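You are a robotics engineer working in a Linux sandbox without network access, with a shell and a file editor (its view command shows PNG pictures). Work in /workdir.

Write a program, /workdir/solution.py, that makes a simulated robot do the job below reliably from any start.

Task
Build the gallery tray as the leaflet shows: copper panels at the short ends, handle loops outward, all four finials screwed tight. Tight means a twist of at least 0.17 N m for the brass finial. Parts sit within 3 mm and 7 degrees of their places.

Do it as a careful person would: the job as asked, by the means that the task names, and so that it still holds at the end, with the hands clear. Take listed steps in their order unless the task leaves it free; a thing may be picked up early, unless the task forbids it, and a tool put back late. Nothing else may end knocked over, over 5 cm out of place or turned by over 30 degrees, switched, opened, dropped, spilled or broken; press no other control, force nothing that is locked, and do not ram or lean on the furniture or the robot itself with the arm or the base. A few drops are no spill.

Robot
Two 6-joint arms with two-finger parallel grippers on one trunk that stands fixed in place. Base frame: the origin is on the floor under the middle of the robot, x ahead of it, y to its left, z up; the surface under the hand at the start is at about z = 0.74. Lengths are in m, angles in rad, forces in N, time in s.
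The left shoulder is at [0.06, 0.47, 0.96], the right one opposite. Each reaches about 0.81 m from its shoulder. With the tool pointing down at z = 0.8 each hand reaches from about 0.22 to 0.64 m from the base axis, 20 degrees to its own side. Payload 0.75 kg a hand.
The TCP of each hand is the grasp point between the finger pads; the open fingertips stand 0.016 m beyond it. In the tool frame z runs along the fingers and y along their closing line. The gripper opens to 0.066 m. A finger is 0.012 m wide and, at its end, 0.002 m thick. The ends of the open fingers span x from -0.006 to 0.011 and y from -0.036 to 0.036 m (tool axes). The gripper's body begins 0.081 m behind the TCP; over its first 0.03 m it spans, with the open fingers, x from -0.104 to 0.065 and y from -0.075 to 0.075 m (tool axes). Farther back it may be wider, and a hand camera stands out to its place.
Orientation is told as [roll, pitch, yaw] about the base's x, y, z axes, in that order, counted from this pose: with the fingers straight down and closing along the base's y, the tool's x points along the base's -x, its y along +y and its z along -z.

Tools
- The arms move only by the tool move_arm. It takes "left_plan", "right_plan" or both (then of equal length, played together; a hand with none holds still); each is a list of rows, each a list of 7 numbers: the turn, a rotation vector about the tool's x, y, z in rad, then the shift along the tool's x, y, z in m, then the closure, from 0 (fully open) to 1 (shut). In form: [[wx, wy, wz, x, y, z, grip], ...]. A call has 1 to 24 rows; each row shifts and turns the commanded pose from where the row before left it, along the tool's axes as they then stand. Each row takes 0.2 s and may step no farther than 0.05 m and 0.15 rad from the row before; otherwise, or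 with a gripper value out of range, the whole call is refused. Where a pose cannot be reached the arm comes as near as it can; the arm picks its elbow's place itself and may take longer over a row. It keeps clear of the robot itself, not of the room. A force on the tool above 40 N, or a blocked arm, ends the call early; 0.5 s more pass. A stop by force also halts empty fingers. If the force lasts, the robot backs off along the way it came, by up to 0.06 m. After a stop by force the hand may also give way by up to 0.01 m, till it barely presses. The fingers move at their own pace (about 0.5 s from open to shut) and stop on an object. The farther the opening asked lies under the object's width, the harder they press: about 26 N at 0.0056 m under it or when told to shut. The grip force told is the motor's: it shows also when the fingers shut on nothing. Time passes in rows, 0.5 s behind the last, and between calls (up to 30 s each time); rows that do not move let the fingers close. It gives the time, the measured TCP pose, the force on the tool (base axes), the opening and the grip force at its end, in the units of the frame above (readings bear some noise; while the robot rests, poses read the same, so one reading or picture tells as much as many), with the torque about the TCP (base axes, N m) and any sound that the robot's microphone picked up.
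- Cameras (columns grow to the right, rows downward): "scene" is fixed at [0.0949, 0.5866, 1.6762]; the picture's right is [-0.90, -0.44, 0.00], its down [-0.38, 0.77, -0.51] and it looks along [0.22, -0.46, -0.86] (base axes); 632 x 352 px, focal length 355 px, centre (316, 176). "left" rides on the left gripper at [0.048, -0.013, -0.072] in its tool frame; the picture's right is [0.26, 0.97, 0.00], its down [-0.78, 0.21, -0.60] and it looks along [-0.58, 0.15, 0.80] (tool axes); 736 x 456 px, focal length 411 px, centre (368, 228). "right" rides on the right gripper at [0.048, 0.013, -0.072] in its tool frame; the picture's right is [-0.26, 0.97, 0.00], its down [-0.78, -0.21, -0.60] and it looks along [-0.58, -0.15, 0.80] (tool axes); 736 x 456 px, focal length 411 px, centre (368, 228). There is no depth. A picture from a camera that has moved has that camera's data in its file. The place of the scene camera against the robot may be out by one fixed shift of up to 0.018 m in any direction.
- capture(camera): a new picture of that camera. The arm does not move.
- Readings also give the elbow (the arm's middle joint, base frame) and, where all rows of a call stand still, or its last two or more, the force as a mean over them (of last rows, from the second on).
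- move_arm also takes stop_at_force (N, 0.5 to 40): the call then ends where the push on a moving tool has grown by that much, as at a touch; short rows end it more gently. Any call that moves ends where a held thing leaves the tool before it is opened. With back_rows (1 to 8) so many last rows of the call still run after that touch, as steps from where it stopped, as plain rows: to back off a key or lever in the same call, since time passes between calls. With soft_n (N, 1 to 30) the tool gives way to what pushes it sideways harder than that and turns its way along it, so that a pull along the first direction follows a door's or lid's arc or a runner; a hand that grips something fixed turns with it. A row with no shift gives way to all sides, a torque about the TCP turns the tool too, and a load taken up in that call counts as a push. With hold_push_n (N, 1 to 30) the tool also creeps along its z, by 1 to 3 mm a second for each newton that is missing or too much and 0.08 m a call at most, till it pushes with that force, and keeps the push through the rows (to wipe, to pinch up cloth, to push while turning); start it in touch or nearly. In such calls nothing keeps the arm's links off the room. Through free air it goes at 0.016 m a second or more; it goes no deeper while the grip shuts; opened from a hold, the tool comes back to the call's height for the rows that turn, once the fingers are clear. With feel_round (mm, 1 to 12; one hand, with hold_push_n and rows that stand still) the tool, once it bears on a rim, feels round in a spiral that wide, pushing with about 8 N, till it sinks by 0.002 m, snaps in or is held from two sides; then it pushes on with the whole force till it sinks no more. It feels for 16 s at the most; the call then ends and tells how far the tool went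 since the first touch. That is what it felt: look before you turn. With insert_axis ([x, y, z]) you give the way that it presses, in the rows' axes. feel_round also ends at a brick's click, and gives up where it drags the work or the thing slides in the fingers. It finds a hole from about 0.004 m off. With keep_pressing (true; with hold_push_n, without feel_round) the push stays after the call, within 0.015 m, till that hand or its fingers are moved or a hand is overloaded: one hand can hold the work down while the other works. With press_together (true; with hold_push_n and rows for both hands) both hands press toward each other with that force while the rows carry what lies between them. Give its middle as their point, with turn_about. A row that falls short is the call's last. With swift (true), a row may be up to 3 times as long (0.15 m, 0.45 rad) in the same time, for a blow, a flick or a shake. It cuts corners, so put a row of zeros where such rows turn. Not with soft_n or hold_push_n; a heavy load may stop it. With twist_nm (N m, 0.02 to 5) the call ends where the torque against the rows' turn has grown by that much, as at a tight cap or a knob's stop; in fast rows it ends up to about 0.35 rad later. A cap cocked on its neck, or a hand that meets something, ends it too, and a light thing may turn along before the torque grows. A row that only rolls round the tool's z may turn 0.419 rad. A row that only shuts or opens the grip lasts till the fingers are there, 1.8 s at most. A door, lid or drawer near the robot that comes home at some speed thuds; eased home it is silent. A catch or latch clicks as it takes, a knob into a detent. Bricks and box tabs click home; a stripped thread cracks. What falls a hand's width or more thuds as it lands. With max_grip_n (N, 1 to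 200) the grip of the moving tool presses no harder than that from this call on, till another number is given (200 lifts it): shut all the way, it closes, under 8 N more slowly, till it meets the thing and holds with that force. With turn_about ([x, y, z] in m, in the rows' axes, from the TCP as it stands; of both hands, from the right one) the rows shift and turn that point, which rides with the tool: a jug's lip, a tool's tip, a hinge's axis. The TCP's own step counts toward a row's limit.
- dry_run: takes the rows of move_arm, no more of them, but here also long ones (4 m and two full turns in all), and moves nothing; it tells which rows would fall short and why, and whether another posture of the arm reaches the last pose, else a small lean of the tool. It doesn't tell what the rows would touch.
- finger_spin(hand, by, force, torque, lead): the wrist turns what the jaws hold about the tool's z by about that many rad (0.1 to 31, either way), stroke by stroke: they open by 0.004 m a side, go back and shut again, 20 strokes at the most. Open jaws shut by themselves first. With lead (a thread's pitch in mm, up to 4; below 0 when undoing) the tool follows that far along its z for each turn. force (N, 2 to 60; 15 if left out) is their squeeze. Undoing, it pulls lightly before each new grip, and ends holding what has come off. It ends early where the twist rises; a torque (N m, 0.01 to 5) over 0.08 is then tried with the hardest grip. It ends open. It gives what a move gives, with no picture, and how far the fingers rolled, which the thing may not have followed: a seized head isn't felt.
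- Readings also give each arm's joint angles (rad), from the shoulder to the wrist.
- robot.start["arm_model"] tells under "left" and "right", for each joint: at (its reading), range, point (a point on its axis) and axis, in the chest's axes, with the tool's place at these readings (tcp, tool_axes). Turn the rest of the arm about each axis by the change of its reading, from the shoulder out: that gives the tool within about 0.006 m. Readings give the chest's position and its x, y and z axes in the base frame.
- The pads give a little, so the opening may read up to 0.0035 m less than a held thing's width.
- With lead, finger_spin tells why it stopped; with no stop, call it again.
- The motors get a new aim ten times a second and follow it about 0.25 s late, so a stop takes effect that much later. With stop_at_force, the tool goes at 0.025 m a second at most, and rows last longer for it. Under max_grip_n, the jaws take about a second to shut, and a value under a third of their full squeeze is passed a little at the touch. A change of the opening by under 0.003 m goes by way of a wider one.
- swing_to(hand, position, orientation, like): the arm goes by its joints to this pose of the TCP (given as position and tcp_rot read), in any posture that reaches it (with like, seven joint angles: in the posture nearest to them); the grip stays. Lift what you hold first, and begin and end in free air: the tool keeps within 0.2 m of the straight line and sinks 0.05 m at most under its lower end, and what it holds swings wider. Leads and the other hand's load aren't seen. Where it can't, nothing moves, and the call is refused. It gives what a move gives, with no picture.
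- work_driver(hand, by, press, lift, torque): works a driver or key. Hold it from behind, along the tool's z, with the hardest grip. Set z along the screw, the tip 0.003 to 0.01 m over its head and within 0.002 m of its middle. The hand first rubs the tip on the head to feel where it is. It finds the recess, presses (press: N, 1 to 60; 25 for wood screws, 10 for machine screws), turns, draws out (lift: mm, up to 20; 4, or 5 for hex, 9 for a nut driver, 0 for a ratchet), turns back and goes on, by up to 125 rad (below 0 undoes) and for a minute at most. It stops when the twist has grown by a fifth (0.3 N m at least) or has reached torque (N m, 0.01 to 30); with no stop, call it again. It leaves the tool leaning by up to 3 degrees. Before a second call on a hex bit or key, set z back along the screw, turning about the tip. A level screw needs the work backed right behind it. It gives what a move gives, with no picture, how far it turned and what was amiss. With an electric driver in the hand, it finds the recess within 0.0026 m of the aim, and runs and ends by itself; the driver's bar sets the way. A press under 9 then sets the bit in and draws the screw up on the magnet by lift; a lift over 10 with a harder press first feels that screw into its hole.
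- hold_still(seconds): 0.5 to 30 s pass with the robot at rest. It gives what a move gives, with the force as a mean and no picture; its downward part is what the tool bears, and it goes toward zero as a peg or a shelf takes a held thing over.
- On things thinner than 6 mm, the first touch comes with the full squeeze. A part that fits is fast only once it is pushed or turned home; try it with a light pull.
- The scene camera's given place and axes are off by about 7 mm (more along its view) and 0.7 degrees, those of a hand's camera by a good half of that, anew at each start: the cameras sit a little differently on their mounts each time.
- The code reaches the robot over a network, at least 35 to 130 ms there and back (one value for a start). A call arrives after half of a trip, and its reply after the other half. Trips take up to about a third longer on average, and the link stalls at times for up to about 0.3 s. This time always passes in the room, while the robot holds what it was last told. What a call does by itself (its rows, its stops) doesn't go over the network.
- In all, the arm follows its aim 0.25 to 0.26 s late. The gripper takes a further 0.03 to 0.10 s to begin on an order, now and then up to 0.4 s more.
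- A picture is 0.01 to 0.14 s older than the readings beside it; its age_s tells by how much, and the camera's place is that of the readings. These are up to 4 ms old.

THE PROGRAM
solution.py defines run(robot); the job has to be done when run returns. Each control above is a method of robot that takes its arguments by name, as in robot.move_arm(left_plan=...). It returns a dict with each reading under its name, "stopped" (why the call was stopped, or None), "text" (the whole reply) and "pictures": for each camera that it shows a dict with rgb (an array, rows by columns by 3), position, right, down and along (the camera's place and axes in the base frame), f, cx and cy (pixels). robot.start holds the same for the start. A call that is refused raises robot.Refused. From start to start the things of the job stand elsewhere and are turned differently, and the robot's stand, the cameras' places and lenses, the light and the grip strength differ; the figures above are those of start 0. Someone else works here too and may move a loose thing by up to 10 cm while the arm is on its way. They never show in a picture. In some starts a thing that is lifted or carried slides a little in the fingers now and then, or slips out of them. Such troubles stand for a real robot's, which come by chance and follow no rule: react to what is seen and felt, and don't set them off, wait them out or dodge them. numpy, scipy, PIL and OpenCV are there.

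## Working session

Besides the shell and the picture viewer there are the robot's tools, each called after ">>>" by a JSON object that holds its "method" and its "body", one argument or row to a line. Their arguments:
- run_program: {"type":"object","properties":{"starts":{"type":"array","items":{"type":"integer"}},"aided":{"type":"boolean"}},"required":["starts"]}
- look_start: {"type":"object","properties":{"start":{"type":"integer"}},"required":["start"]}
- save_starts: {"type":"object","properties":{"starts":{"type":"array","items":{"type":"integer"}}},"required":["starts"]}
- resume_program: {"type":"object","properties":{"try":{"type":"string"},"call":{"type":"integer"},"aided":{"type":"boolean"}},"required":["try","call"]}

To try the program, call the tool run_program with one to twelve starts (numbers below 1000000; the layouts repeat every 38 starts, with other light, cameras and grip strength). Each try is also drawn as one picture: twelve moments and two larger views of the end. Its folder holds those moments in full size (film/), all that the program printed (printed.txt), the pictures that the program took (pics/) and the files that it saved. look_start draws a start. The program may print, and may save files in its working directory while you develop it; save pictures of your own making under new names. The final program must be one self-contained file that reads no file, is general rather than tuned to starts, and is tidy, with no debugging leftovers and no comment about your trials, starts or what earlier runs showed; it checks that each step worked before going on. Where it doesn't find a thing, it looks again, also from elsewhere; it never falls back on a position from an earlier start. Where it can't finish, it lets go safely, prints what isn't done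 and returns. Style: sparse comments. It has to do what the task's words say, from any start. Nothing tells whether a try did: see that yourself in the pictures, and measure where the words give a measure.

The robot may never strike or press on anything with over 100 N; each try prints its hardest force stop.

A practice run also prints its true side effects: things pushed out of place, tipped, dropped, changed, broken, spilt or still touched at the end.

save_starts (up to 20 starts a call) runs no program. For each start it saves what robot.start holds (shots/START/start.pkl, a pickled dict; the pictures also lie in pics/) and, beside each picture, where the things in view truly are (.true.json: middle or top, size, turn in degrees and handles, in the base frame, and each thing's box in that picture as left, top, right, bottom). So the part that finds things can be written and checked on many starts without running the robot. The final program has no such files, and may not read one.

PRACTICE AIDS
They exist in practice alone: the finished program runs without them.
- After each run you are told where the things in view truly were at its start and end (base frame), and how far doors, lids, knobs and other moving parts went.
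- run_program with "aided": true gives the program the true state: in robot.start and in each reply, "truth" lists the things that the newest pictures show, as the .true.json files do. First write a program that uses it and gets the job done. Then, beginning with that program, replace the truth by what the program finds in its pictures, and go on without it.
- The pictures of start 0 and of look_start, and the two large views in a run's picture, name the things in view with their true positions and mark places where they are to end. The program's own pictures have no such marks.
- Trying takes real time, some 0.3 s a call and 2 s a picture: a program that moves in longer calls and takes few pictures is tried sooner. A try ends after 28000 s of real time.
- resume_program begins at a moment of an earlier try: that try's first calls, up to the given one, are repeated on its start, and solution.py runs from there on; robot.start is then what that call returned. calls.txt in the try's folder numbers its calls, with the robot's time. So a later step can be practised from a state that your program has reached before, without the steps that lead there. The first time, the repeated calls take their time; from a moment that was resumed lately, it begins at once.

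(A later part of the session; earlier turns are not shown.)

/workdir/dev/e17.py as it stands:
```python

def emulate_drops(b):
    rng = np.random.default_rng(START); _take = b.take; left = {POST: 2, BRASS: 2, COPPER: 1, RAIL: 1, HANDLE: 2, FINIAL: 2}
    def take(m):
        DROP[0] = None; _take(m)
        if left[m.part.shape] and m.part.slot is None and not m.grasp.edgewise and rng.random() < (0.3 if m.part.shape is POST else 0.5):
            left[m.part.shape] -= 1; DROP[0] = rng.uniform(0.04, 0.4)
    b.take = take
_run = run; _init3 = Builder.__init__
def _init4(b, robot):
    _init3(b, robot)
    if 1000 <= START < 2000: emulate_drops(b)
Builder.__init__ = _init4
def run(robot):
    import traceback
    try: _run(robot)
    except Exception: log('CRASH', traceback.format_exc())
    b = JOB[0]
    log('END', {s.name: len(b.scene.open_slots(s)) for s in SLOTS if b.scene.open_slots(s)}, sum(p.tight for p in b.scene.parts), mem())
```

```bash
cd /workdir && cat src/10_geom.py src/20_arm.py
```

```text
"""Builds the gallery tray with two arms, guided by the hand cameras.

Poses are 4x4 matrices in the base frame. A part's frame has its origin in the middle of its underside,
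x along its length and z up. The tray's frame lies in the middle of its upper face.
"""
import itertools
import time
from collections import namedtuple
from contextlib import contextmanager, suppress
from copy import copy
from functools import cache, cached_property, lru_cache
from operator import itemgetter

import cv2
import numpy as np
from scipy.optimize import linear_sum_assignment
from scipy.spatial.transform import Rotation

cv2.setNumThreads(1)
PI = np.pi
DEG = PI / 180
inv = np.linalg.inv
norm = np.linalg.norm
first = itemgetter(0)


class Failed(Exception):
    """A step did not work."""


# ---------------------------------------------------------------- geometry

def rot_x(a):
    c, s = np.cos(a), np.sin(a)
    return np.array([[1, 0, 0], [0, c, -s], [0, s, c]])


def rot_y(a):
    c, s = np.cos(a), np.sin(a)
    return np.array([[c, 0, s], [0, 1, 0], [-s, 0, c]])


def rot_z(a):
    c, s = np.cos(a), np.sin(a)
    return np.array([[c, -s, 0], [s, c, 0], [0, 0, 1]])


def rot(vector):
    return cv2.Rodrigues(np.array(vector, float))[0]


def rotvec(T):
    return Rotation.from_matrix(T[:3, :3]).as_rotvec()


def angle(A, B):
    return np.arccos(np.clip(((A[:3, :3] * B[:3, :3]).sum() - 1) / 2, -1, 1))


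def pose(R=np.eye(3), p=(0, 0, 0)):
    T = np.eye(4)
    T[:3, :3], T[:3, 3] = R, p
    return T


def shift(x=0, y=0, z=0):
    return pose(p=(x, y, z))


def flat(x, y, z, yaw):
    return pose(rot_z(yaw), (x, y, z))


def twist(v):
    return pose(rot(v[:3]), v[3:])


def twists(rows):
    out = np.tile(np.eye(4), (len(rows), 1, 1))
    out[:, :3, :3], out[:, :3, 3] = Rotation.from_rotvec(rows[:, :3]).as_matrix(), rows[:, 3:]
    return out


def untwist(T):
    return np.r_[rotvec(T), T[:3, 3]]


def apply(T, points):
    return np.asarray(points, float) @ T[:3, :3].T + T[:3, 3]


def yaw_of(T):
    return np.arctan2(T[1, 0], T[0, 0])


def blend(A, B, u):
    return pose(A[:3, :3] @ rot(u * rotvec(inv(A) @ B)), A[:3, 3] + u * (B - A)[:3, 3])


def apart(A, B):
    return norm((A - B)[:3, 3])


# ---------------------------------------------------------------- kinematics

DOWN = np.diag([-1.0, 1.0, -1.0])
UPPER_ARM = np.array([0.06, 0, 0.3])
FOREARM, HAND = 0.3, 0.1997
REACH = 0.594
Q_MIN = np.array([-2.0, -1.5, 0.3, -2.0, 0.3, -2.95])
Q_MAX = np.array([2.0, 1.2, 2.95, 2.0, 2.12, 2.95])


def tool(p, yaw=0, tilt=0, roll=0):
    """Fingers down at p, leaning by tilt towards the direction yaw, which the camera faces."""
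    return pose(rot_z(yaw) @ rot_y(-tilt) @ rot_x(roll) @ DOWN, p)


def forward(shoulder, q):
    upper = rot_z(q[0]) @ rot_y(q[1])
    fore = upper @ rot_y(q[2])
    R = fore @ rot_z(q[3]) @ rot_y(q[4]) @ rot_z(q[5])
    return pose(R, shoulder + upper @ UPPER_ARM + fore[:, 2] * FOREARM + R[:, 2] * HAND)


def inverse(shoulder, T):
    w = T[:3, 3] - HAND * T[:3, 2] - shoulder
    a, b = norm(UPPER_ARM), FOREARM
    d = np.clip(norm(w), 0.05, a + b - 1e-6)
    waist, slope = np.arctan2(w[1], w[0]), np.arctan2(norm(w[:2]), w[2])
    upper = slope - np.arccos((a * a + d * d - b * b) / (2 * a * d)) - np.arctan2(UPPER_ARM[0], UPPER_ARM[2])
    fore = slope + np.arccos((b * b + d * d - a * a) / (2 * b * d))
    M = (rot_z(waist) @ rot_y(fore)).T @ T[:3, :3]
    return np.array([waist, upper, fore - upper, np.arctan2(M[1, 2], M[0, 2]),
                     np.arccos(np.clip(M[2, 2], -1, 1)), np.arctan2(M[2, 1], -M[2, 0])])


def gravity(q):
    """Rough torque of the arm's own weight on each joint."""
    fore = rot_y(q[1] + q[2])
    rolled = fore @ rot_z(q[3])
    elbow = (rot_y(q[1]) @ UPPER_ARM)[0]
    hand = rolled @ rot_y(q[4]) @ rot_z(q[5]) @ [-0.01, 0, 0.09]
    wrist = 7.35 * np.array([-hand[1], hand[0], 0])
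    at_elbow = wrist[1] + 3.53 * fore[0, 2]
    return np.array([0, at_elbow + 19.8 * elbow, at_elbow, wrist @ fore[:, 2], wrist @ rolled[:, 1], 0])


# ---------------------------------------------------------------- arms

SAG = np.array([0, -0.0025, -0.0025, -0.010, -0.006, 0])
FRICTION = np.array([0.0022, 0.0145, 0.0075, 0.0024, 0.003, 0.0024])
REVERSAL = np.array([0.0015, 0.003, 0.003, 0.0015, 0.0015, 0.0015])
OPEN = 0.066


class Arm:
    """One arm. Its methods take true poses and allow for calibration, sag and friction."""

    def __init__(self, robot, name):
        self.robot, self.name = robot, name
        self.side = 1 if name == "left" else -1
        start = robot.start
        self.shoulder = np.round(np.add(start["arm_model"][name]["point"][1], start["chest position"]), 3)
        self.read(start)
        data = start["pictures"][name]
        self.mount = pose((inv(self.reading) @ camera_pose(data))[:3, :3], (0.04835, -0.0128 * self.side, -0.07235))
        self.camera_bias = data["position"] - (self.reading @ self.mount)[:3, 3]
        self.lens = data["f"], np.array([data["cx"], data["cy"]]) - 0.5, np.array(np.shape(data["rgb"])[1::-1])
        self.calibrate(np.zeros(18))
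        self.aim = self.reading
        self.goal = self.q
        self.trend = np.zeros(6)
        self.trim = np.zeros(6)
        self.grip = 0.0
        self.part = self.grasp = self.hold = self.first_hold = None
        self.in_step = False
        self.setbacks, self.casts = [], []

    def calibrate(self, errors):
        """Takes six joint offsets, the twist of the arm's foot and the twist of its camera."""
        self.offsets = errors[:6]
        self.foot = shift(*self.shoulder) @ twist(errors[6:12]) @ shift(*-self.shoulder)
        self.to_foot = inv(self.foot)
        self.eye = self.mount @ twist(errors[12:])

    def read(self, reply):
        n = self.name
        R = Rotation.from_euler("xyz", reply[n + "_tcp_rot"]).as_matrix() @ DOWN
        self.reading = pose(R, reply[n + "_position"])
        self.q = inverse(self.shoulder, self.reading)
        self.gap = reply[n + "_finger_gap"]
        self.force = np.array(reply[n + "_ft_force"])
        self.twist = -np.dot(reply[n + "_torque"], R[:, 2])
        self.reply = reply

    def true_pose(self, q):
        return self.foot @ forward(self.shoulder, q + self.offsets)

    @property
    def tcp(self):
        return self.true_pose(self.q)

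    def motors(self, T):
        return inverse(self.shoulder, self.to_foot @ T) - self.offsets

    def stretch(self, T):
        return norm((self.to_foot @ T)[:3] @ [0, 0, -HAND, 1] - self.shoulder)

    def reaches(self, T, spare=0.0):
        if not 0.13 < self.stretch(T) < REACH - spare:
            return False
        q = self.motors(T)
        return bool((q > Q_MIN).all() and (q < Q_MAX).all())

    def command(self, q):
        self.trend = np.clip(self.trend + (q - self.goal) / REVERSAL, -1, 1)
        self.goal = q
        ask = q + SAG * gravity(q) + FRICTION * self.trend + self.trim
        return forward(self.shoulder, np.clip(ask, Q_MIN - 0.07, Q_MAX + [0, 0.02, 0.07, 0.07, 0.07, 0.07]))

    def send(self, aims):
        rows = []
        for T in aims:
            n = int(max(apart(self.aim, T) / 0.0495, angle(self.aim, T) / 0.149)) + 1
            for step in [blend(self.aim, T, (i + 1) / n) for i in range(n)]:
                rows.append([*untwist(inv(self.aim) @ step).tolist(), float(self.grip)])
                self.aim = step
        for i in range(0, len(rows), 24):
            self.read(self.robot.move_arm(**{self.name + "_plan": rows[i:i + 24]}))
            if self.reply["stopped"]:
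                break
        if self.reply["stopped"] or apart(self.tcp, self.true_pose(self.goal)) > 0.03:
            self.lose_step()
            raise Failed(self.reply["stopped"] or f"the {self.name} arm fell short")
        if "out of reach" in self.reply["text"]:
            self.lose_step()

    def lose_step(self):
        self.aim, self.goal, self.in_step = self.reading, self.q, False
        self.trend, self.trim = np.zeros(6), -SAG * gravity(self.q)

    def get_in_step(self, T=None):
        """An absolute move in free air, after which the commanded pose is known again."""
        self.trim = self.trim / 2 * self.in_step
        aim = self.command(self.goal if T is None else self.motors(T))
        turn = Rotation.from_matrix(aim[:3, :3] @ DOWN).as_euler("xyz")
        try:
            self.read(self.robot.swing_to(hand=self.name, position=aim[:3, 3].tolist(), orientation=turn.tolist(),
                                          like=self.reply[self.name + "_joint angles"]))
            self.aim, self.in_step = aim, True
        except self.robot.Refused:
            self.send([aim])

    def follow(self, poses):
        self.send([self.command(self.motors(T)) for T in poses])

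    def line(self, T, step=0.02, start=None):
        A = self.true_pose(self.goal) if start is None else start
        n = int(max(apart(A, T) / step, angle(A, T) / 0.12)) + 1
        return [blend(A, T, (i + 1) / n) for i in range(n)]

    def move(self, T, step=0.02):
        self.follow(self.line(T, step))

    def arc(self, A, B):
        """Poses from A to B by way of the joints, never lower than the straight line."""
        a, b = self.motors(A), self.motors(B)
        path, last = [], A
        for u in np.linspace(0, 1, 241)[1:-1]:
            T = self.true_pose(a + u * (b - a))
            T[2, 3] = max(T[2, 3], A[2, 3] + u * (B[2, 3] - A[2, 3]))
            if apart(last, T) > 0.035 or angle(last, T) > 0.115:
                path.append(T)
                last = T
        return path + [B]

    def ease(self, T, step=0.01):
        """A short move in free air; what it misses by trims the moves that follow."""
        poses, self.goal = self.line(T, step), self.q
        self.follow(poses)
        self.trim = np.clip(self.trim + 0.35 * (self.goal - self.q), -0.012, 0.012)
        log('    ease', (self.tcp - T)[:3, 3] * 1e3, (self.q - self.goal) * 1e3, self.trim * 1e3)

    def drag(self, step):
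        """A slow move against friction; what the joints lag by is added to their aim."""
        trim, poses = self.trim, self.line(shift(*step) @ self.true_pose(self.goal), 0.003)
        for T in poses:
            self.follow([T])
            log('    drag', (self.tcp - T)[:3, 3] * 1e3, self.trim * 1e3, self.force)
            if norm(self.force) > 30:
                break
            self.trim = np.clip(self.trim + 0.6 * (self.goal - self.q), -0.08, 0.08)
        self.trim, self.goal = trim, self.q
        self.follow([self.tcp])

    def spread(self, gap):
        """Sets the opening for the next move."""
        self.grip = float(np.clip(1 - gap / OPEN, 0, 1))

    def fingers(self, gap):
        self.spread(gap)
        self.send([self.aim])

    def holds(self):
        return max(0.001, self.grasp.width - 0.0035) < self.gap < self.grasp.width + 0.002

    def check_grip(self):
        if not self.holds():
            raise Failed(f"the {self.part.shape.name} is not in the fingers")

    def seize(self, part, grasp, T):
        """Shuts the fingers on the part at T; it lines up with the pads."""
        self.fingers(0)
        miss = untwist(inv(self.tcp) @ T @ grasp.pose)
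        log('    gap', self.gap * 1e3, miss * 1e3)
        self.part, self.grasp = part, grasp
        self.hold = self.first_hold = twist(miss * [0, 1, 0, 1, 0, 1]) @ inv(grasp.pose)
        self.check_grip()

    def release(self):
        self.part = None
        with suppress(Failed):
            self.fingers(self.grasp.opening if self.holds() else self.gap + 0.005)

    @contextmanager
    def attempt(self, T):
        """Notes where a step fails, so that later plans shun that pose. A slip says nothing against it."""
        loaded = self.part
        try:
            yield
        except Failed:
            if not loaded or self.holds():
                self.setbacks.append(T)
            raise

    def roll(self, turn, step=0.41, **limits):
        """Sets the fingers, then turns the last joint alone; returns why it was stopped, if it was."""
        n = int(np.ceil(abs(turn) / step))
        rows = [[0, 0, float(turn) / n if i else 0, 0, 0, 0, self.grip] for i in range(n + 1)]
        self.read(self.robot.move_arm(**{self.name + "_plan": rows}, **limits))
        self.aim, self.goal = self.aim @ flat(0, 0, 0, turn), self.goal + np.r_[0, 0, 0, 0, 0, turn]
        if self.reply["stopped"]:
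            self.lose_step()
        return self.reply["stopped"]

    def look(self):
        time.sleep(0.35)  # lets the arm come to rest
        data = self.robot.capture(camera=self.name)["pictures"][self.name]
        self.reading = shift(*-self.camera_bias) @ camera_pose(data) @ inv(self.mount)
        self.q = inverse(self.shoulder, self.reading)
        return Picture(data, self)
```

```bash
cd /workdir && cat src/60_job.py src/65_see.py src/80_build.py
```

```text
# ---------------------------------------------------------------- getting about and looking

def parked(arm):
    return tool((0.32, 0.48 * arm.side, 0.95))


class Workplace:
    def __init__(self, robot):
        self.robot = robot
        self.arms = [Arm(robot, "left"), Arm(robot, "right")]
        self.scene = None
        self.busy = None

    def rise(self, arm):
        """Straight up till the hand and its load are over everything, drawing in where the reach ends."""
        T = arm.true_pose(arm.goal)
        low = arm.part.shape.heights(T @ arm.hold)[0] if arm.part else T[2, 3] - 0.02
        if low < TRAVEL_HEIGHT - 0.005:
            top = hover(T, T[2, 3] - low)
            while arm.stretch(top) > REACH:
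                top = shift(*0.01 * (arm.shoulder - top[:3, 3])[:2]) @ top
            arm.follow(arm.line(blend(T, top, 0.4), 0.01) + arm.line(top, 0.02, blend(T, top, 0.4)))
        if not arm.in_step:
            arm.get_in_step()

    def travel(self, arm, T):
        if self.busy not in (None, arm):
            self.travel(self.busy, parked(self.busy))
        self.busy = arm
        self.rise(arm)
        boxes = PLATFORM + (self.scene.boxes(arm.part) if self.scene else [])
        arm.follow(clear_way(arm, arm.true_pose(arm.goal), T, boxes))

    def look_at(self, point, arm=None, **options):
        """A picture of a point, by that arm if it can take one; or None."""
        view = arm and view_of([arm], point, self.scene, **options) or view_of(self.arms, point, self.scene, **options)
        if not view:
            return None
        arm, T = view
        self.rise(arm)
        arm.spread(0 if arm.part else OPEN)
        self.travel(arm, T)
        return arm.look()

    def calibrate(self):
        for arm in self.arms:
            arm.get_in_step(parked(arm))
        calibration, pics = Calibration(self.arms), []
        for arm in self.arms:
            for dx, dy in (0, 0), (0.04, -0.08), (0.04, 0.08), (-0.05, -0.08), (-0.05, 0.08), (0, -0.16), (0, 0.16):
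                centre = calibration.tray()[:3, 3] if calibration.views else np.array([0.42, 0, TABLE])
                self.travel(arm, view_pose(arm, centre + [dx, dy, 0], 0.33, -arm.side * 70 * DEG, 20 * DEG, row=140))
                if calibration.add(arm.look()):
                    break
            else:
                raise Failed("the tray was not found")
            for T in calibration_poses(arm, calibration.tray()[:3, 3]):
                self.travel(arm, T)
                pics.append(arm.look())
                calibration.add(pics[-1])
        log('calibrated', len(calibration.views), calibration.cost, calibration.x[36:] * 1e3, calibration.x[:6] * 1e3, calibration.x[18:24] * 1e3)
        for pic in pics:
            pic.place()
        self.scene = Scene(calibration.tray())
        self.calx = calibration.x  # DEV
        return pics

    def sweep(self, points):
        """Pictures that together show the table round all these points."""
        pics = []
        for point in points:
            square = point + 0.055 * SQUARE
            if not any(norm(pic.camera[:3, 3] - point) < 0.36 and pic.shows(square).all()
                       and not pic.hidden(square, self.scene.screens()).any() for pic in pics):
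                pic = self.look_at(point, size=0.055)
                if pic:
                    pics.append(pic)
                    yield pic

    def table_points(self):
        rows = [grid((255, 380, 505, 630)[::1 - 2 * (i % 2)], [y], [20]) for i, y in enumerate(range(-540, 541, 120))]
        return np.vstack(rows) + [0, self.scene.tray[1, 3] / 2, TABLE]

    def survey(self):
        pics = self.calibrate()
        scene = self.scene
        for y in 0.1, -0.1:
            pics += filter(None, [self.look_at(scene.tray[:3, 3] + [0.22, y, 0], self.arms[1], distance=0.4)])
        leaflet = find_leaflet(pics, scene.tray)
        if leaflet is not None:
            scene.leaflet = leaflet_box(leaflet)
        close = list(self.sweep(p for p in self.table_points() if not scene.over_tray(p)))
        scene.gather(pics + close, [seen for pic in close for shape in SLOTS for seen in scene.sight(pic, shape)])
        scene.find_rack()
        log('leaflet', None if leaflet is None else (leaflet[:2, 3] * 1e3, yaw_of(leaflet) / DEG), len(close), {s.name: scene.missing(s) for s in SLOTS})
        pickle.dump(dict(tray=scene.tray, leaflet=scene.leaflet, rack=scene.rack, x=self.calx, parts=[(p.shape.name, p.pose, p.score) for p in scene.parts]), open('scene.pkl', 'wb'))  # DEV


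class Observer(Workplace):
    def see_tray(self, pic, near, least=20, play=1):
        """Refits the tray. True: the picture pins it down at the pose near; False: it is elsewhere; None: unclear."""
        scene, arm = self.scene, pic.arm
        boxes = scene.boxes(arm.part) + (arm.part.shape.solid(pic.tcp @ arm.hold) if arm.part else [])
        T = flat(*scene.tray[:2, 3], TABLE + FLOOR, yaw_of(scene.tray))
        edges = facing(pic, scene.tray, TRAY.edges, boxes)
        edges = edges[~pic.at(pic.colours["white"], pic.pixels(apply(T, edges[:, :3])))]
        fit = refit(pic, T, edges, pose(T[:3, :3], [*near[:2, 3], TABLE + FLOOR]),
                    np.array([1, 1, 15 * play, 2.5 * play, 2.5 * play, 0.5]) * MM)
        log('    tray', fit.count, fit.match, fit.x * 1e3, fit.doubt * 1e3)
        if fit.surplus < least:
            return False if fit.surplus < -15 else None
        scene.move_tray(fit.pose)
        return True if fit.doubt[3:5].max() < 0.0004 else None

    def see_load(self, pic):
        """Refits the held part, which can only have slid or turned between the pads."""
        arm, shape = pic.arm, pic.arm.part.shape
        T, pads = pic.tcp @ arm.hold, pic.tcp @ shift(0.002, 0, 0.01)
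        if shape in PANELS and not arm.grasp.edgewise:
            starts = [pads @ pose(rot_y(a)) @ inv(pads) @ T for a in np.linspace(-0.48, 0.48, 9)]
            score, found = max([(score - 0.1 * angle(T, S) - 6 * apart(pads, S @ inv(T) @ pads), S)
                                for score, S, _ in (match_flowers(pic, start, 0.06) for start in starts)], key=first)
            seen = score > 0.225
            log('    load', score, untwist(inv(T) @ found) * 1e3)
        else:
            S = pic.tcp @ arm.first_hold
            swing = 400 if arm.grasp.edgewise else 60
            firm, loose = np.array([(10, 18, 15, 2, 0.4, 2), (10, swing, 15, 2.5, 0.4, 2)]) * MM
            kept = Fit({pic: facing(pic, S, shape.edges, shape.solid(S))}, S, pads, firm)
            slid = refit(pic, T, facing(pic, T, shape.edges, shape.solid(T)), pads, loose)
            fit = slid if slid.count > kept.count * (1 + 8 * slid.doubt[1]) + 1 else kept
            found, seen = fit.pose, fit.match > 0.4
            log('    load', kept.count, slid.count, fit.match, untwist(inv(pads) @ found @ inv(S) @ pads) * 1e3, slid.doubt[1] * 1e3)
        if seen:
            arm.hold = inv(pic.tcp) @ found

    def see_taken_panel(self, pic):
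        """The camera grazes the panel's face, so the known height has to tell how far off its flowers are."""
        T = pic.tcp @ pic.arm.hold
        score, found, point = match_flowers(pic, T, 0)
        ray = point - pic.camera[:3, 3]
        log('    taken', score, untwist(inv(T) @ found) * 1e3)
        found = shift(*ray * (T - found)[2, 3] / ray[2]) @ found
        if score > 0.2 and apart(T, found) < (0.006 if score > 0.33 else 0.003):
            pic.arm.hold = inv(pic.tcp) @ found

    def see_part(self, pic, part, play):
        fit = locate(pic, part.shape, part.pose, self.scene.boxes(part) + [PLATFORM_LIP], play)
        log('    part', *((fit.count, fit.match, fit.colour, untwist(inv(part.pose) @ fit.pose) * 1e3) if fit else ['none']))
        seen = fit and (fit.match + fit.colour / 2 > 0.8 and fit.colour > 0.3
                        or part.shape is POST and fit.match > 0.55)
        if seen:
            part.pose = fit.pose
        return bool(seen)

    def check_part(self, part, arm, near, point, distance=0.21, play=0.004):
        """Looks for a part where it should be, if need be from a second side."""
        pics = []
        for farther in 0, 0.04:
            pic = self.look_at(point, arm, distance=distance + farther, near=near, avoid=pics)
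            if pic:
                if self.scene.over_tray(part.middle):
                    self.see_tray(pic, part.pose)
                if self.see_part(pic, part, play):
                    return
                pics.append(pic)
        self.scene.lose(part)
        raise Failed(f"a {part.shape.name} is not where it should be")

    def find_tray(self, arm):
        """Looks at the whole tray, wherever it has got to."""
        scene = self.scene
        for aside in (0, 0), (0, 0.07), (0, -0.07), (0.07, 0), (-0.07, 0):
            pic = self.look_at(scene.tray[:3, 3] + [*aside, 0], arm, distance=0.3)
            if pic:
                if self.see_tray(pic, scene.tray, 35):
                    return
                before = scene.tray
                for T in tray_guesses(pic):
                    scene.move_tray(T @ flat(0, 0, 0, PI * (angle(T, before) > PI / 2)))
                    if self.see_tray(pic, T, 70, 2):
                        return
                scene.move_tray(before)
        raise Failed("the tray is not to be seen")

    def look_round(self, point, distance):
        """Pictures of a spot from three sides."""
        pics = []
        for _ in range(3):
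            pics += filter(None, [self.look_at(point, distance=distance, size=0.04, avoid=pics)])
        return pics

    def make_out(self, shape, pics):
        """The pose of a missing part that the pictures show, or None. A doubtful one gets a closer look."""
        fit = self.scene.best_guess(shape, pics)
        if fit and 15 < fit.worth <= 45:
            log('    doubtful', shape.name, fit.worth, apply(fit.pose, shape.middle) * 1e3)
            closer = self.look_round(apply(fit.pose, shape.middle), 0.19 + shape.half[0])
            fit = self.scene.best_guess(shape, pics + closer)
        log('    found' if fit and fit.worth > 45 else '    no', shape.name, *((fit.worth, fit.match, apply(fit.pose, shape.middle) * 1e3, np.abs(fit.pose[2, :3]) * 10) if fit else ()))
        return fit.pose if fit and fit.worth > 45 else None

    def inspect(self, point):
        """Strikes off the parts that have left a spot, and adds the missing ones that are there."""
        scene, point = self.scene, np.r_[point[:2], TABLE + 0.02]
        log('INSPECT', point * 1e3)
        pics = self.look_round(point, 0.36 if scene.missing(RAIL) else 0.26)
        for part in [part for part in scene.loose(*SLOTS) if norm(part.middle - point) < 0.07]:
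            upright = abs(part.pose[2, 2]) > 0.99
            if not (upright and any(self.see_part(pic, part, 0.004) for pic in pics)):
                log('    gone', part.shape.name, part.middle * 1e3)
                scene.parts.remove(part)
        for shape in SLOTS:
            while scene.missing(shape) and (T := self.make_out(shape, pics)) is not None:
                scene.recover(shape, T)

    def seek(self):
        """Looks for the missing parts: where they were last seen, then wherever a sweep over the table suggests one."""
        scene = self.scene
        self.find_tray(self.busy)
        visited = []
        while scene.leads:
            if any(map(scene.missing, SLOTS)):
                self.inspect(scene.leads[-1])
            visited.append(scene.leads.pop())
        points = self.table_points() + RANDOM.uniform(-0.03, 0.03) * Y
        pics = self.sweep(sorted(points, key=lambda p: sum(norm(p - point) for point in visited)))
        while any(map(scene.missing, SLOTS)) and (pic := next(pics, None)):
            for shape in filter(scene.missing, SLOTS):
                fit = scene.best_guess(shape, [pic])
                log('    guess', shape.name, *((fit.worth, apply(fit.pose, shape.middle) * 1e3) if fit else ()))
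                if fit and fit.worth > 22:
                    point = apply(fit.pose, shape.middle)
                    if all(norm((point - p)[:2]) > 0.025 for p in visited):
                        visited.append(point)
                        self.inspect(point)


# ---------------------------------------------------------------- the job

PATIENCE = 40


class Builder(Handler):
    under_way = None, None

    def shift_tray(self, least_x=0.0, crowded=()):
        """Slides the tray, as little as will do, to where the hands reach its corners upright; tells whether it did.

        It is kept as far out as least_x, and away from the crowded parts.
        """
        scene = self.scene
        boxes = scene.boxes(TRAY, *scene.riders()) + PLATFORM
        outline = apply(scene.tray, slab(147, 84.5, -9, 0, 5)[:, :3])

        def strain(step):
            corners = [tool((scene.tray @ S)[:3, 3] + step + 0.04 * Z) for S in SLOTS[FINIAL]]
            stretch = max(min(arm.stretch(T) for arm in self.arms) for T in corners)
            lacks = [stretch - 0.565, least_x - scene.tray[0, 3] - step[0]]
            lacks += [3 * (0.07 - norm(outline + step - part.middle, axis=1).min()) for part in crowded]
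            return np.maximum(lacks, 0).sum() + 0.1 * norm(step)

        def free(a, b):
            return all(scene.on_table(apply(shift(*s) @ scene.tray, TRAY.corners[:8] * 0.8))
                       and clearance(outline + s, 0, boxes) > min(0.012, norm(s) / 2)
                       for s in [*np.linspace(0, a, 6), *np.linspace(a, a + b, 6)] if s.any())

        ways = [(scene.tray[:3, 1] * y, scene.tray[:3, 0] * x) for x, y, _ in grid(*[range(-120, 121, 15)] * 2, [0])]
        ways.sort(key=lambda way: strain(sum(way)) + 0.008 * sum(step.any() for step in way))
        way = next(way for way in ways if free(*way))
        return strain(np.zeros(3)) > 0.015 and any([step.any() and self.pull_tray(step) for step in way])

    def holder(self):
        """The arm that holds a loose part, if any. A hand that has lost its part opens."""
        for arm in self.arms:
            part = arm.part
            if part and part.slot is None:
                if arm.holds():
                    return arm
                T = arm.tcp @ arm.hold  # a slip is noticed late, so the part lies back along the way
                part.pose = blend(T, part.pose, 0.06 / max(0.12, apart(T, part.pose)))
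                self.scene.lose(part)
            if part:
                arm.release()
        return None

    def plan(self, shape, holder):
        scene, (part, slot) = self.scene, self.under_way

        def aside(other):
            return Planner(scene, self.arms, other.shape, True).move_aside(other)

        if holder and holder.part.shape is not shape:
            return aside(holder.part)
        if shape is FINIAL and not holder:
            self.shift_tray()
        parts, slots = scene.loose(shape), scene.open_slots(shape)
        if part in parts:
            parts, slots = [part], [S for S in slots if S is slot] or slots
        parts = [part for part in parts if scene.over_tray(apply(part.pose, shape.corners)).any()] or parts
        usual, rare = (Planner(scene, self.arms, shape, rare) for rare in (bool(holder), True))
        move, slot = usual.next_move(parts, slots)
        if not holder and move.cost > 3 * DETOUR and self.shift_tray(0.395 * (shape is RAIL)):
            move, slot = usual.next_move(parts, slots)
        if not holder and move.cost == np.inf:
            move, slot = rare.next_move(parts, slots)
            move = min([move, *map(aside, scene.neighbours(move.part, move.part.pose, 0.02))], key=first)
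        if not holder and move.cost == np.inf and self.shift_tray(crowded={move.part} - set(scene.riders())):
            move, slot = rare.next_move(parts, slots)
        if not holder and move.cost == np.inf:
            move = min(map(rare.best_push, parts), key=first)
        self.under_way = move.part, slot
        return move

    def advance(self, shape):
        """Takes one step towards seating a part of this shape."""
        scene, holder = self.scene, self.holder()
        if not holder and (scene.leads or scene.short_of(shape)):
            self.seek()
        elif not holder and shape is FINIAL and scene.slack_finials():
            self.fasten(scene.slack_finials()[0])
        else:
            self.perform(self.plan(shape, holder), holder)

    def perform(self, move, holder):
        log_move(self, move)
        if move.cost == np.inf:
            if holder:
                self.put_back(holder)
            self.scene.lose(move.part)
            raise Failed(f"a {move.part.shape.name} or its place is out of reach")
        if isinstance(move, Slide):
            self.slide(move)
            return
        if not holder:
            self.take(move)
        elif holder is not move.arm:
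            self.hand_over(holder, move)
        if not move.grasp.edgewise:
            self.give(move.arm, move.place, move.slot)

    def build(self, shape):
        scene, patience, reason = self.scene, PATIENCE, ""
        while left := scene.work_left(shape):
            if patience <= 0:
                raise Failed(f"a {shape.name} could not be {'found' if scene.missing(shape) else 'fitted'}{reason}")
            patience -= 8 if scene.short_of(shape) and not scene.leads else 1
            try:
                save_state(self)
                self.advance(shape)
            except Failed as trouble:
                log('TROUBLE', trouble)
                reason = f" (last trouble: {trouble})"
            if scene.work_left(shape) < left:
                patience, reason = PATIENCE, ""

    def prepare(self):
        for tries_left in 2, 1, 0:
            try:
                self.survey()
                if any(map(self.scene.missing, SLOTS)):
                    self.seek()
                return
            except Failed:
                log('TROUBLE in the survey')
                if not tries_left:
                    raise

    def clear_hands(self):
        for arm in sorted(self.arms, key=lambda arm: arm is not self.busy):
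            with suppress(Failed):
                if arm.part and arm.part.slot is None:
                    self.put_back(arm)
            with suppress(Failed):
                if arm.part:
                    arm.release()
                self.travel(arm, parked(arm))


def run(robot):
    builder = Builder(robot)
    try:
        builder.prepare()
        for shape in SLOTS:
            builder.build(shape)
    except (Failed, robot.Refused) as trouble:
        left = {shape: builder.scene.work_left(shape) if builder.scene else len(SLOTS[shape]) for shape in SLOTS}
        print(f"Stopped: {trouble}. Not done:", ", ".join(f"{n} x {shape.name}" for shape, n in left.items() if n))
    finally:
        builder.clear_hands()
```

```bash
cd /workdir && cat src/70_handle.py
```

```text
# ---------------------------------------------------------------- handling the parts

PITCH = 0.001
TIGHT = 0.27
# Each try at a seat: how widely the load sways, and how far it is set off along its length.
TRIES = [(1, 0), (1.3, 0), (1.3, 0.0015), (1.3, -0.0015), (2, 0), (1.5, 0.003), (1.5, -0.003), (2.5, 0)]
# How high over its seat a part has to find a stud, a shoulder or a groove.
ENTRIES = {POST: [0.065, 0.038], BRASS: [0.04], COPPER: [0.04], RAIL: [0.025, 0.0075], HANDLE: [0.016, 0.009],
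           FINIAL: [0.012]}


class Handler(Observer):
    def take(self, move):
        arm, part, grasp = move.arm, move.part, move.grasp
        part.pose = part.pose @ move.turn

        def at(height=0):
            T = part.pose @ grasp.pose
            up = Z - T[2, 1] * T[:3, 1]
            return shift(*height * up / up[2]) @ T

        over = part.shape.heights(part.pose)[1] + 0.022 - at()[2, 3]
        for _ in range(2):
            if part.slot is None:
                self.check_part(part, arm, at(), (part.middle + at()[:3, 3]) / 2)
            if not arm.reaches(at(), -0.003):
                raise Failed(f"the {part.shape.name} has to be taken another way")
            self.rise(arm)
            arm.spread(max(grasp.opening, 0.036))
            with arm.attempt(at()):
                self.travel(arm, hover(at(over)))
                arm.get_in_step()
                arm.ease(at(over + 0.015), 0.02)
                arm.ease(at(over + 0.006))
            if part.slot is not None or self.see_part(arm.look(), part, 0.002):
                break
        with arm.attempt(at()):
            arm.spread(grasp.opening)
            arm.ease(at(over))
            arm.move(at(-0.003 * grasp.edgewise), 0.006)
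            log('    at grasp', untwist(inv(at()) @ arm.tcp) * 1e3, arm.force)
            if (arm.tcp - at())[2, 3] > 0.002:
                arm.move(at(-min(0.004, (arm.tcp - at())[2, 3])))
            if (arm.tcp - at())[2, 3] > 0.005:
                raise Failed(f"the fingers do not get down to the {part.shape.name}")
            arm.seize(part, grasp, part.pose)
        for leaning in self.scene.neighbours(part, part.pose, 0.003):
            self.scene.lose(leaning)
        if part.shape in PANELS and abs(part.pose[2, 2]) > 0.98:
            self.see_taken_panel(arm.look())

    def offer(self, giver, taker, grasp):
        """Holds a panel out to the other hand; returns the pose in which that is to get it."""
        for _ in range(3):
            T, turn = meeting(giver, taker, grasp, self.scene.boxes(giver.part))
            self.travel(giver, T)
            giver.check_grip()
            before = giver.hold
            self.see_load(giver.look())
            if angle(before, giver.hold) < 0.1:
                break
        return giver.tcp @ giver.hold @ turn

    def hand_over(self, giver, move):
        """Passes a panel that is held by its edges to the other hand, which pinches it."""
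        taker, part, grasp = move.arm, move.part, move.grasp
        try:
            T = self.offer(giver, taker, grasp)
            taker.spread(0.03)
            taker.follow(taker.arc(taker.tcp, T @ shift(z=0.1) @ grasp.pose))
            taker.get_in_step()
            for height in 0.05, 0.04, 0.03:
                taker.ease(T @ shift(z=height) @ grasp.pose, 0.02)
            taker.look()  # DEV
            taker.move(T @ grasp.pose, 0.006)
            taker.seize(part, grasp, T)
        except Failed:
            giver.setbacks.append(part.pose @ giver.grasp.pose)
            self.withdraw(taker)
            self.put_back(giver)
            raise
        part.pose = move.place()
        self.withdraw(giver)

    def withdraw(self, arm):
        self.busy, arm.part = arm, None
        arm.fingers(0.05)
        arm.move(arm.true_pose(arm.goal) @ shift(z=-0.08), 0.01)

    def put_back(self, arm):
        self.give(arm, self.scene.anchored(arm.part.pose))

    def carry(self, arm, to, on_tray):
        """Brings the held part over the pose to, by way of a pose that shows the tray; tells whether it is there."""
        scene = self.scene
        T = to @ inv(arm.hold)
        T = hover(T, T[2, 3] - arm.part.shape.heights(to)[0])
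        self.rise(arm)
        arm.check_grip()
        boxes = scene.boxes(arm.part)

        def worth(P):
            view = View(arm, arm.motors(P))
            edges = facing(view, scene.tray, TRAY.edges[::3], boxes + arm.part.shape.solid(P @ arm.hold))
            across = 1 - edges[view.shows(apply(scene.tray, edges[:, :3])), 3:5] ** 2
            return min(across.sum(0).min(), 30) - 50 * apart(P, T)

        drawn_back = [shift(*rot_z(yaw_of(T)) @ X * d) @ T for d in (-0.04, 0.04, 0.08, 0.12, 0.16, 0.2, 0.25)]
        self.travel(arm, max([T] + [P for P in drawn_back if on_tray and free_cost(arm, P, boxes) < np.inf], key=worth))
        arm.check_grip()
        pic = arm.look()
        self.see_load(pic)
        return self.see_tray(pic, to)

    def height_over(self, arm, to):
        middle = arm.part.shape.middle
        return (apply(arm.tcp @ arm.hold, middle) - apply(to, middle))[2]

    def thread(self, arm, place, entry, sway):
        """Lowers the load past an opening while the wrist sways it round; tells whether it went in."""
        T, end = place() @ inv(arm.hold), max(entry - 0.009, -0.002)
        poses, size = [], np.array([1 / HAND, 1 / HAND, 0.5 / max(0.02, arm.part.shape.half[0])]) * sway
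        for k, height in enumerate(np.linspace(entry + 0.002, entry - 0.004, 14)):
            turn = rot(size * [np.cos(1.1 * k), np.sin(1.1 * k), np.sin(0.7 * k)])
            poses.append(shift(z=height) @ T @ shift(z=-HAND) @ pose(turn) @ shift(z=HAND))
        arm.follow(arm.line(poses[0], 0.004) + poses[1:] + arm.line(shift(z=end) @ T, 0.002, poses[-1]))
        height = self.height_over(arm, place())
        log('    thread', entry * 1e3, (height - entry) * 1e3, (arm.tcp - T)[:2, 3] * 1e3, arm.force)
        return height < entry - (0.0028 if arm.part.shape is FINIAL else 0.0045) and norm((arm.tcp - T)[:2, 3]) < 0.006

    def enter(self, arm, place, entries, sway):
        """Lines the load up with its seat and lowers it there; where it catches, it is lifted out again."""
        def goal(height):
            return shift(z=height) @ place() @ inv(arm.hold)

        def sinks():
            for entry in entries:
                if not self.thread(arm, place, entry, sway):
                    return False
            if arm.part.shape is FINIAL:
                return True
            lag = 0.004 if arm.part.shape in PANELS else 0.007
            home = 0.0035 if arm.part.shape in (RAIL, HANDLE) else 0.008
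            for height in [*np.arange(entry - 0.016, 0.004, -0.013), -0.002]:
                arm.move(goal(height), 0.004)
                log('    sink', height * 1e3, self.height_over(arm, place()) * 1e3, (arm.tcp - goal(0))[:2, 3] * 1e3, arm.force)
                if self.height_over(arm, place()) > (home if height < 0 else height + lag):
                    return False
            return True

        arm.ease(goal(entries[0] + 0.018))
        arm.ease(goal(entries[0] + 0.012))
        arm.check_grip()
        pic = arm.look()
        self.see_load(pic)
        if not arm.reaches(goal(entries[0]), -0.008):
            raise Failed(f"the {arm.part.shape.name} has to be brought another way")
        if self.see_tray(pic, goal(0)) is False and self.scene.over_tray(place()[:3, 3]):
            self.line_up(arm, place)
            return False
        if self.height_over(arm, place()) < entries[0] + 0.008:
            arm.move(goal(entries[0] + 0.018))
        arm.ease(goal(entries[0] + 0.006))
        if sinks():
            return True
        arm.move(goal(entries[0] + 0.028), 0.008)
        return False

    def line_up(self, arm, place):
        on_tray = self.scene.over_tray(place()[:3, 3])
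        if not self.carry(arm, place(), on_tray) and on_tray:
            self.find_tray(arm)
        T = place() @ inv(arm.hold)
        T = hover(T, T[2, 3] - arm.part.shape.heights(place())[0])
        if apart(T, arm.tcp) > 0.01:
            self.travel(arm, T)

    def give(self, arm, place, slot=None):
        part, shape, target = arm.part, arm.part.shape, place()
        with arm.attempt(target @ arm.grasp.pose):
            self.line_up(arm, place)
            in_groove = shape in PANELS and abs(target[2, 2]) > 0.98 and shape.heights(target)[0] > TABLE + 0.005
            if slot is not None or in_groove:
                entries = [0.0475, 0.038] if shape is POST and not slot[0, 3] else ENTRIES[shape]
                self.insert(arm, place, entries if self.scene.over_tray(target[:3, 3]) else [0.01])
            else:
                arm.move(shift(z=-0.001) @ place() @ inv(arm.hold), 0.006)
        log('    seated', self.height_over(arm, place()) * 1e3, (arm.tcp @ arm.hold - place())[:2, 3] * 1e3, arm.force)
        arm.check_grip()
        if shape is FINIAL and slot is not None:
            part.tight = self.screw(arm, slot, 0.0068)
        part.pose = place()
        arm.release()
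        if slot is not None:
            self.check_seat(part, arm, slot)

    def insert(self, arm, place, entries):
        shape = arm.part.shape
        play = 0.0013 if shape in (POST, RAIL) else 0.001
        for sway, aside in TRIES:
            if self.enter(arm, lambda: place() @ shift(aside), entries, sway * play):
                return
            if aside < 0:
                self.line_up(arm, place)
        raise Failed(f"the {shape.name} does not go in")

    def check_seat(self, part, arm, slot):
        scene, part.slot = self.scene, None
        try:
            self.check_part(part, arm, arm.tcp, 0.8 * part.middle + 0.2 * scene.tray[:3, 3], 0.23, 0.002)
            if norm(part.middle - apply(scene.tray @ slot, part.shape.middle)) > 0.004:
                raise Failed(f"the {part.shape.name} does not sit in its place")
        except Failed:
            scene.lose(part)
            raise
        part.pose, part.slot = scene.tray @ slot, slot

    def pull_tray(self, step):
        """Slides the tray by a part that sits on its middle line; tells whether there was one to hold."""
        scene, options = self.scene, [(np.inf, None)]
        for part in scene.riders():
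            lever = (part.middle - scene.tray[:3, 3]) * [1, 1, 0]
            if part.slot is not None and norm(np.cross(lever, step)) < 0.01 * norm(step):
                planner = Planner(scene, self.arms, part.shape)
                move = planner.move(part, planner.source(part), [planner.place(shift(*step) @ part.pose, [])])
                options.append((move.cost + DETOUR * (lever @ step < 0), move))
        _, move = min(options, key=first)
        if not move:
            return False
        arm = move.arm
        log('PULL', step * 1e3, move.part.shape.name, move.cost, arm.name)
        self.find_tray(arm)
        self.take(move)
        before = arm.tcp
        try:
            arm.drag(step)
        finally:
            turn = yaw_of(arm.tcp @ inv(before))
            scene.move_tray(flat(*arm.tcp[:2, 3], 0, turn) @ shift(*-before[:2, 3]) @ scene.tray)
            arm.release()
        log('    pulled', (arm.tcp - before)[:3, 3] * 1e3, yaw_of(arm.tcp @ inv(before)) * 1e3)
        self.find_tray(arm)
        return True

    def slide(self, move):
        """Slides a part with the tips of the shut fingers."""
        _, part, arm, touch, step = move

        def at(height=0):
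            return shift(z=height) @ part.pose @ touch

        self.check_part(part, arm, at(), part.middle, 0.2 + 0.7 * part.shape.half[0])
        arm.spread(0)
        with arm.attempt(at()):
            self.travel(arm, hover(at(0.02)))
            arm.get_in_step()
            for height in 0.032, 0.023, 0.015:
                arm.ease(at(height), 0.02)
            arm.move(at(), 0.003)
            before = arm.tcp
            log('    pressed', (arm.tcp - at())[:3, 3] * 1e3, arm.force)
            arm.move(shift(*step) @ at(), 0.005)
        log('    slid', (arm.tcp - at())[:3, 3] * 1e3, arm.force)
        part.pose = shift(*(arm.tcp - before)[:2, 3]) @ part.pose
        arm.move(shift(z=0.008) @ arm.tcp, 0.002)
        if part.shape is RAIL:
            self.check_part(part, arm, arm.tcp, part.middle, 0.3, 0.012)
        else:
            self.scene.lose(part)

    def regrip(self, arm, slot, height, start):
        """Lets go of a finial, winds the wrist back to start and lines up anew; tells how high the finial stands."""
        arm.fingers(0.036)
        arm.move(shift(z=0.012) @ arm.true_pose(arm.goal))
        if not arm.in_step:
            arm.get_in_step()
        arm.roll(start - arm.goal[5])
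        pic = arm.look()
        self.see_tray(pic, self.scene.tray @ slot)
        T = shift(z=height) @ self.scene.tray @ slot
        fit = refit(pic, T, facing(pic, T, FINIAL.edges, FINIAL.solid(T)), T, np.array([3, 3, 0.01, 0.7, 0.7, 3]) * MM)
        log('    finial', fit.match, fit.x[3:] * 1e3, (height + fit.x[5]) * 1e3)
        if fit.match > 0.3:
            height, T = np.clip(height + fit.x[5] / 2, 0, 0.008), fit.pose
        T = tool([*T[:2, 3], TABLE + FLOOR + slot[2, 3] + height + 0.021], yaw_of(arm.true_pose(arm.goal)) + PI)
        T = T @ shift(-0.0012)
        arm.ease(shift(z=0.005) @ T)
        for _ in range(3):
            arm.ease(T)
            if apart(arm.tcp, T) < 0.002:
                break
        arm.spread(0)
        return height

    def tighten(self, arm):
        """Turns on in small steps with the full grip; tells whether the twist came up."""
        felt = [0]
        while arm.goal[5] < 1.5:
            stopped = arm.roll(0.08 if felt[-1] > 0.13 else 0.15, max_grip_n=200)
            felt.append(arm.twist)
            log('    tighten', arm.q[5], (arm.goal - arm.q)[5] * 1e3, arm.twist, arm.force, arm.gap * 1e3)
            if stopped or not arm.holds():
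                break
            if np.mean(felt[-2:]) > TIGHT:
                return True
        return False

    def screw(self, arm, slot, height):
        """Runs the held finial down its thread in light strokes, then tightens it; tells whether it is tight."""
        down = tight = False
        for stroke in range(18):
            try:
                if stroke or not -0.0005 < arm.hold[0, 3] < 0.0035:
                    height = self.regrip(arm, slot, height, -1 if down else -2.85)
                start = arm.q[5]
                if down:
                    tight, stopped = self.tighten(arm), False
                else:
                    stopped = arm.roll(2.85 - arm.goal[5], twist_nm=0.08, max_grip_n=9)
                    log('    stroke', arm.q[5], arm.twist, arm.force, arm.gap * 1e3, (arm.tcp - self.scene.tray @ slot)[:3, 3] * 1e3)
            except Failed as trouble:
                log('    SCREW TROUBLE', trouble)
                continue
            if tight or not arm.holds():
                break
            height = max(0, height - PITCH * (arm.q[5] - start) / 2 / PI)
            down = not down and height < (0.0025 if stopped else 0.0001)
        arm.spread(arm.gap + 0.004)
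        arm.roll(0, max_grip_n=200)
        return tight

    def fasten(self, part):
        """Screws down a finial that stands on its stud."""
        planner = Planner(self.scene, self.arms, FINIAL)
        seat = planner.place(part.pose, self.scene.boxes(part), part.slot)
        move = planner.move(part, seat, [seat])
        log_move(self, move)
        self.find_tray(move.arm)
        self.take(move)
        part.tight = self.screw(move.arm, part.slot, 0.003)
        move.arm.release()
        self.check_seat(part, move.arm, part.slot)
```

```bash
cd /workdir && cat src/*.py dev/hooks.py dev/e17.py > solution.py && rm -rf tmp/src_030 && cp -r src tmp/src_030 && python3 -m py_compile solution.py && df -h . | tail -1 && du -sh runs && cat tmp/tr.sh
```

```text
/dev/vda        252G   15G   67G  19% /
13G	runs
for r in /workdir/runs/$1_*; do echo "== ${r##*start} $(grep -E 'TROUBLE|DEVDROP|END|CRASH|NOMOVE' $r/log.txt | grep -v 'dev drop' | sed -E 's/ +/ /g; s/^\[([0-9]+) [^]]*\]/\1/; s/DEVDROP ([a-z]{4})[^[]*\[.*/D:\1/; s/TROUBLE //; s/stopped in row.*held thing left.*/SLIP/; s/; the commanded.*//' | cut -c1-90 | tr '\n' ';' | cut -c1-900)"; done
```

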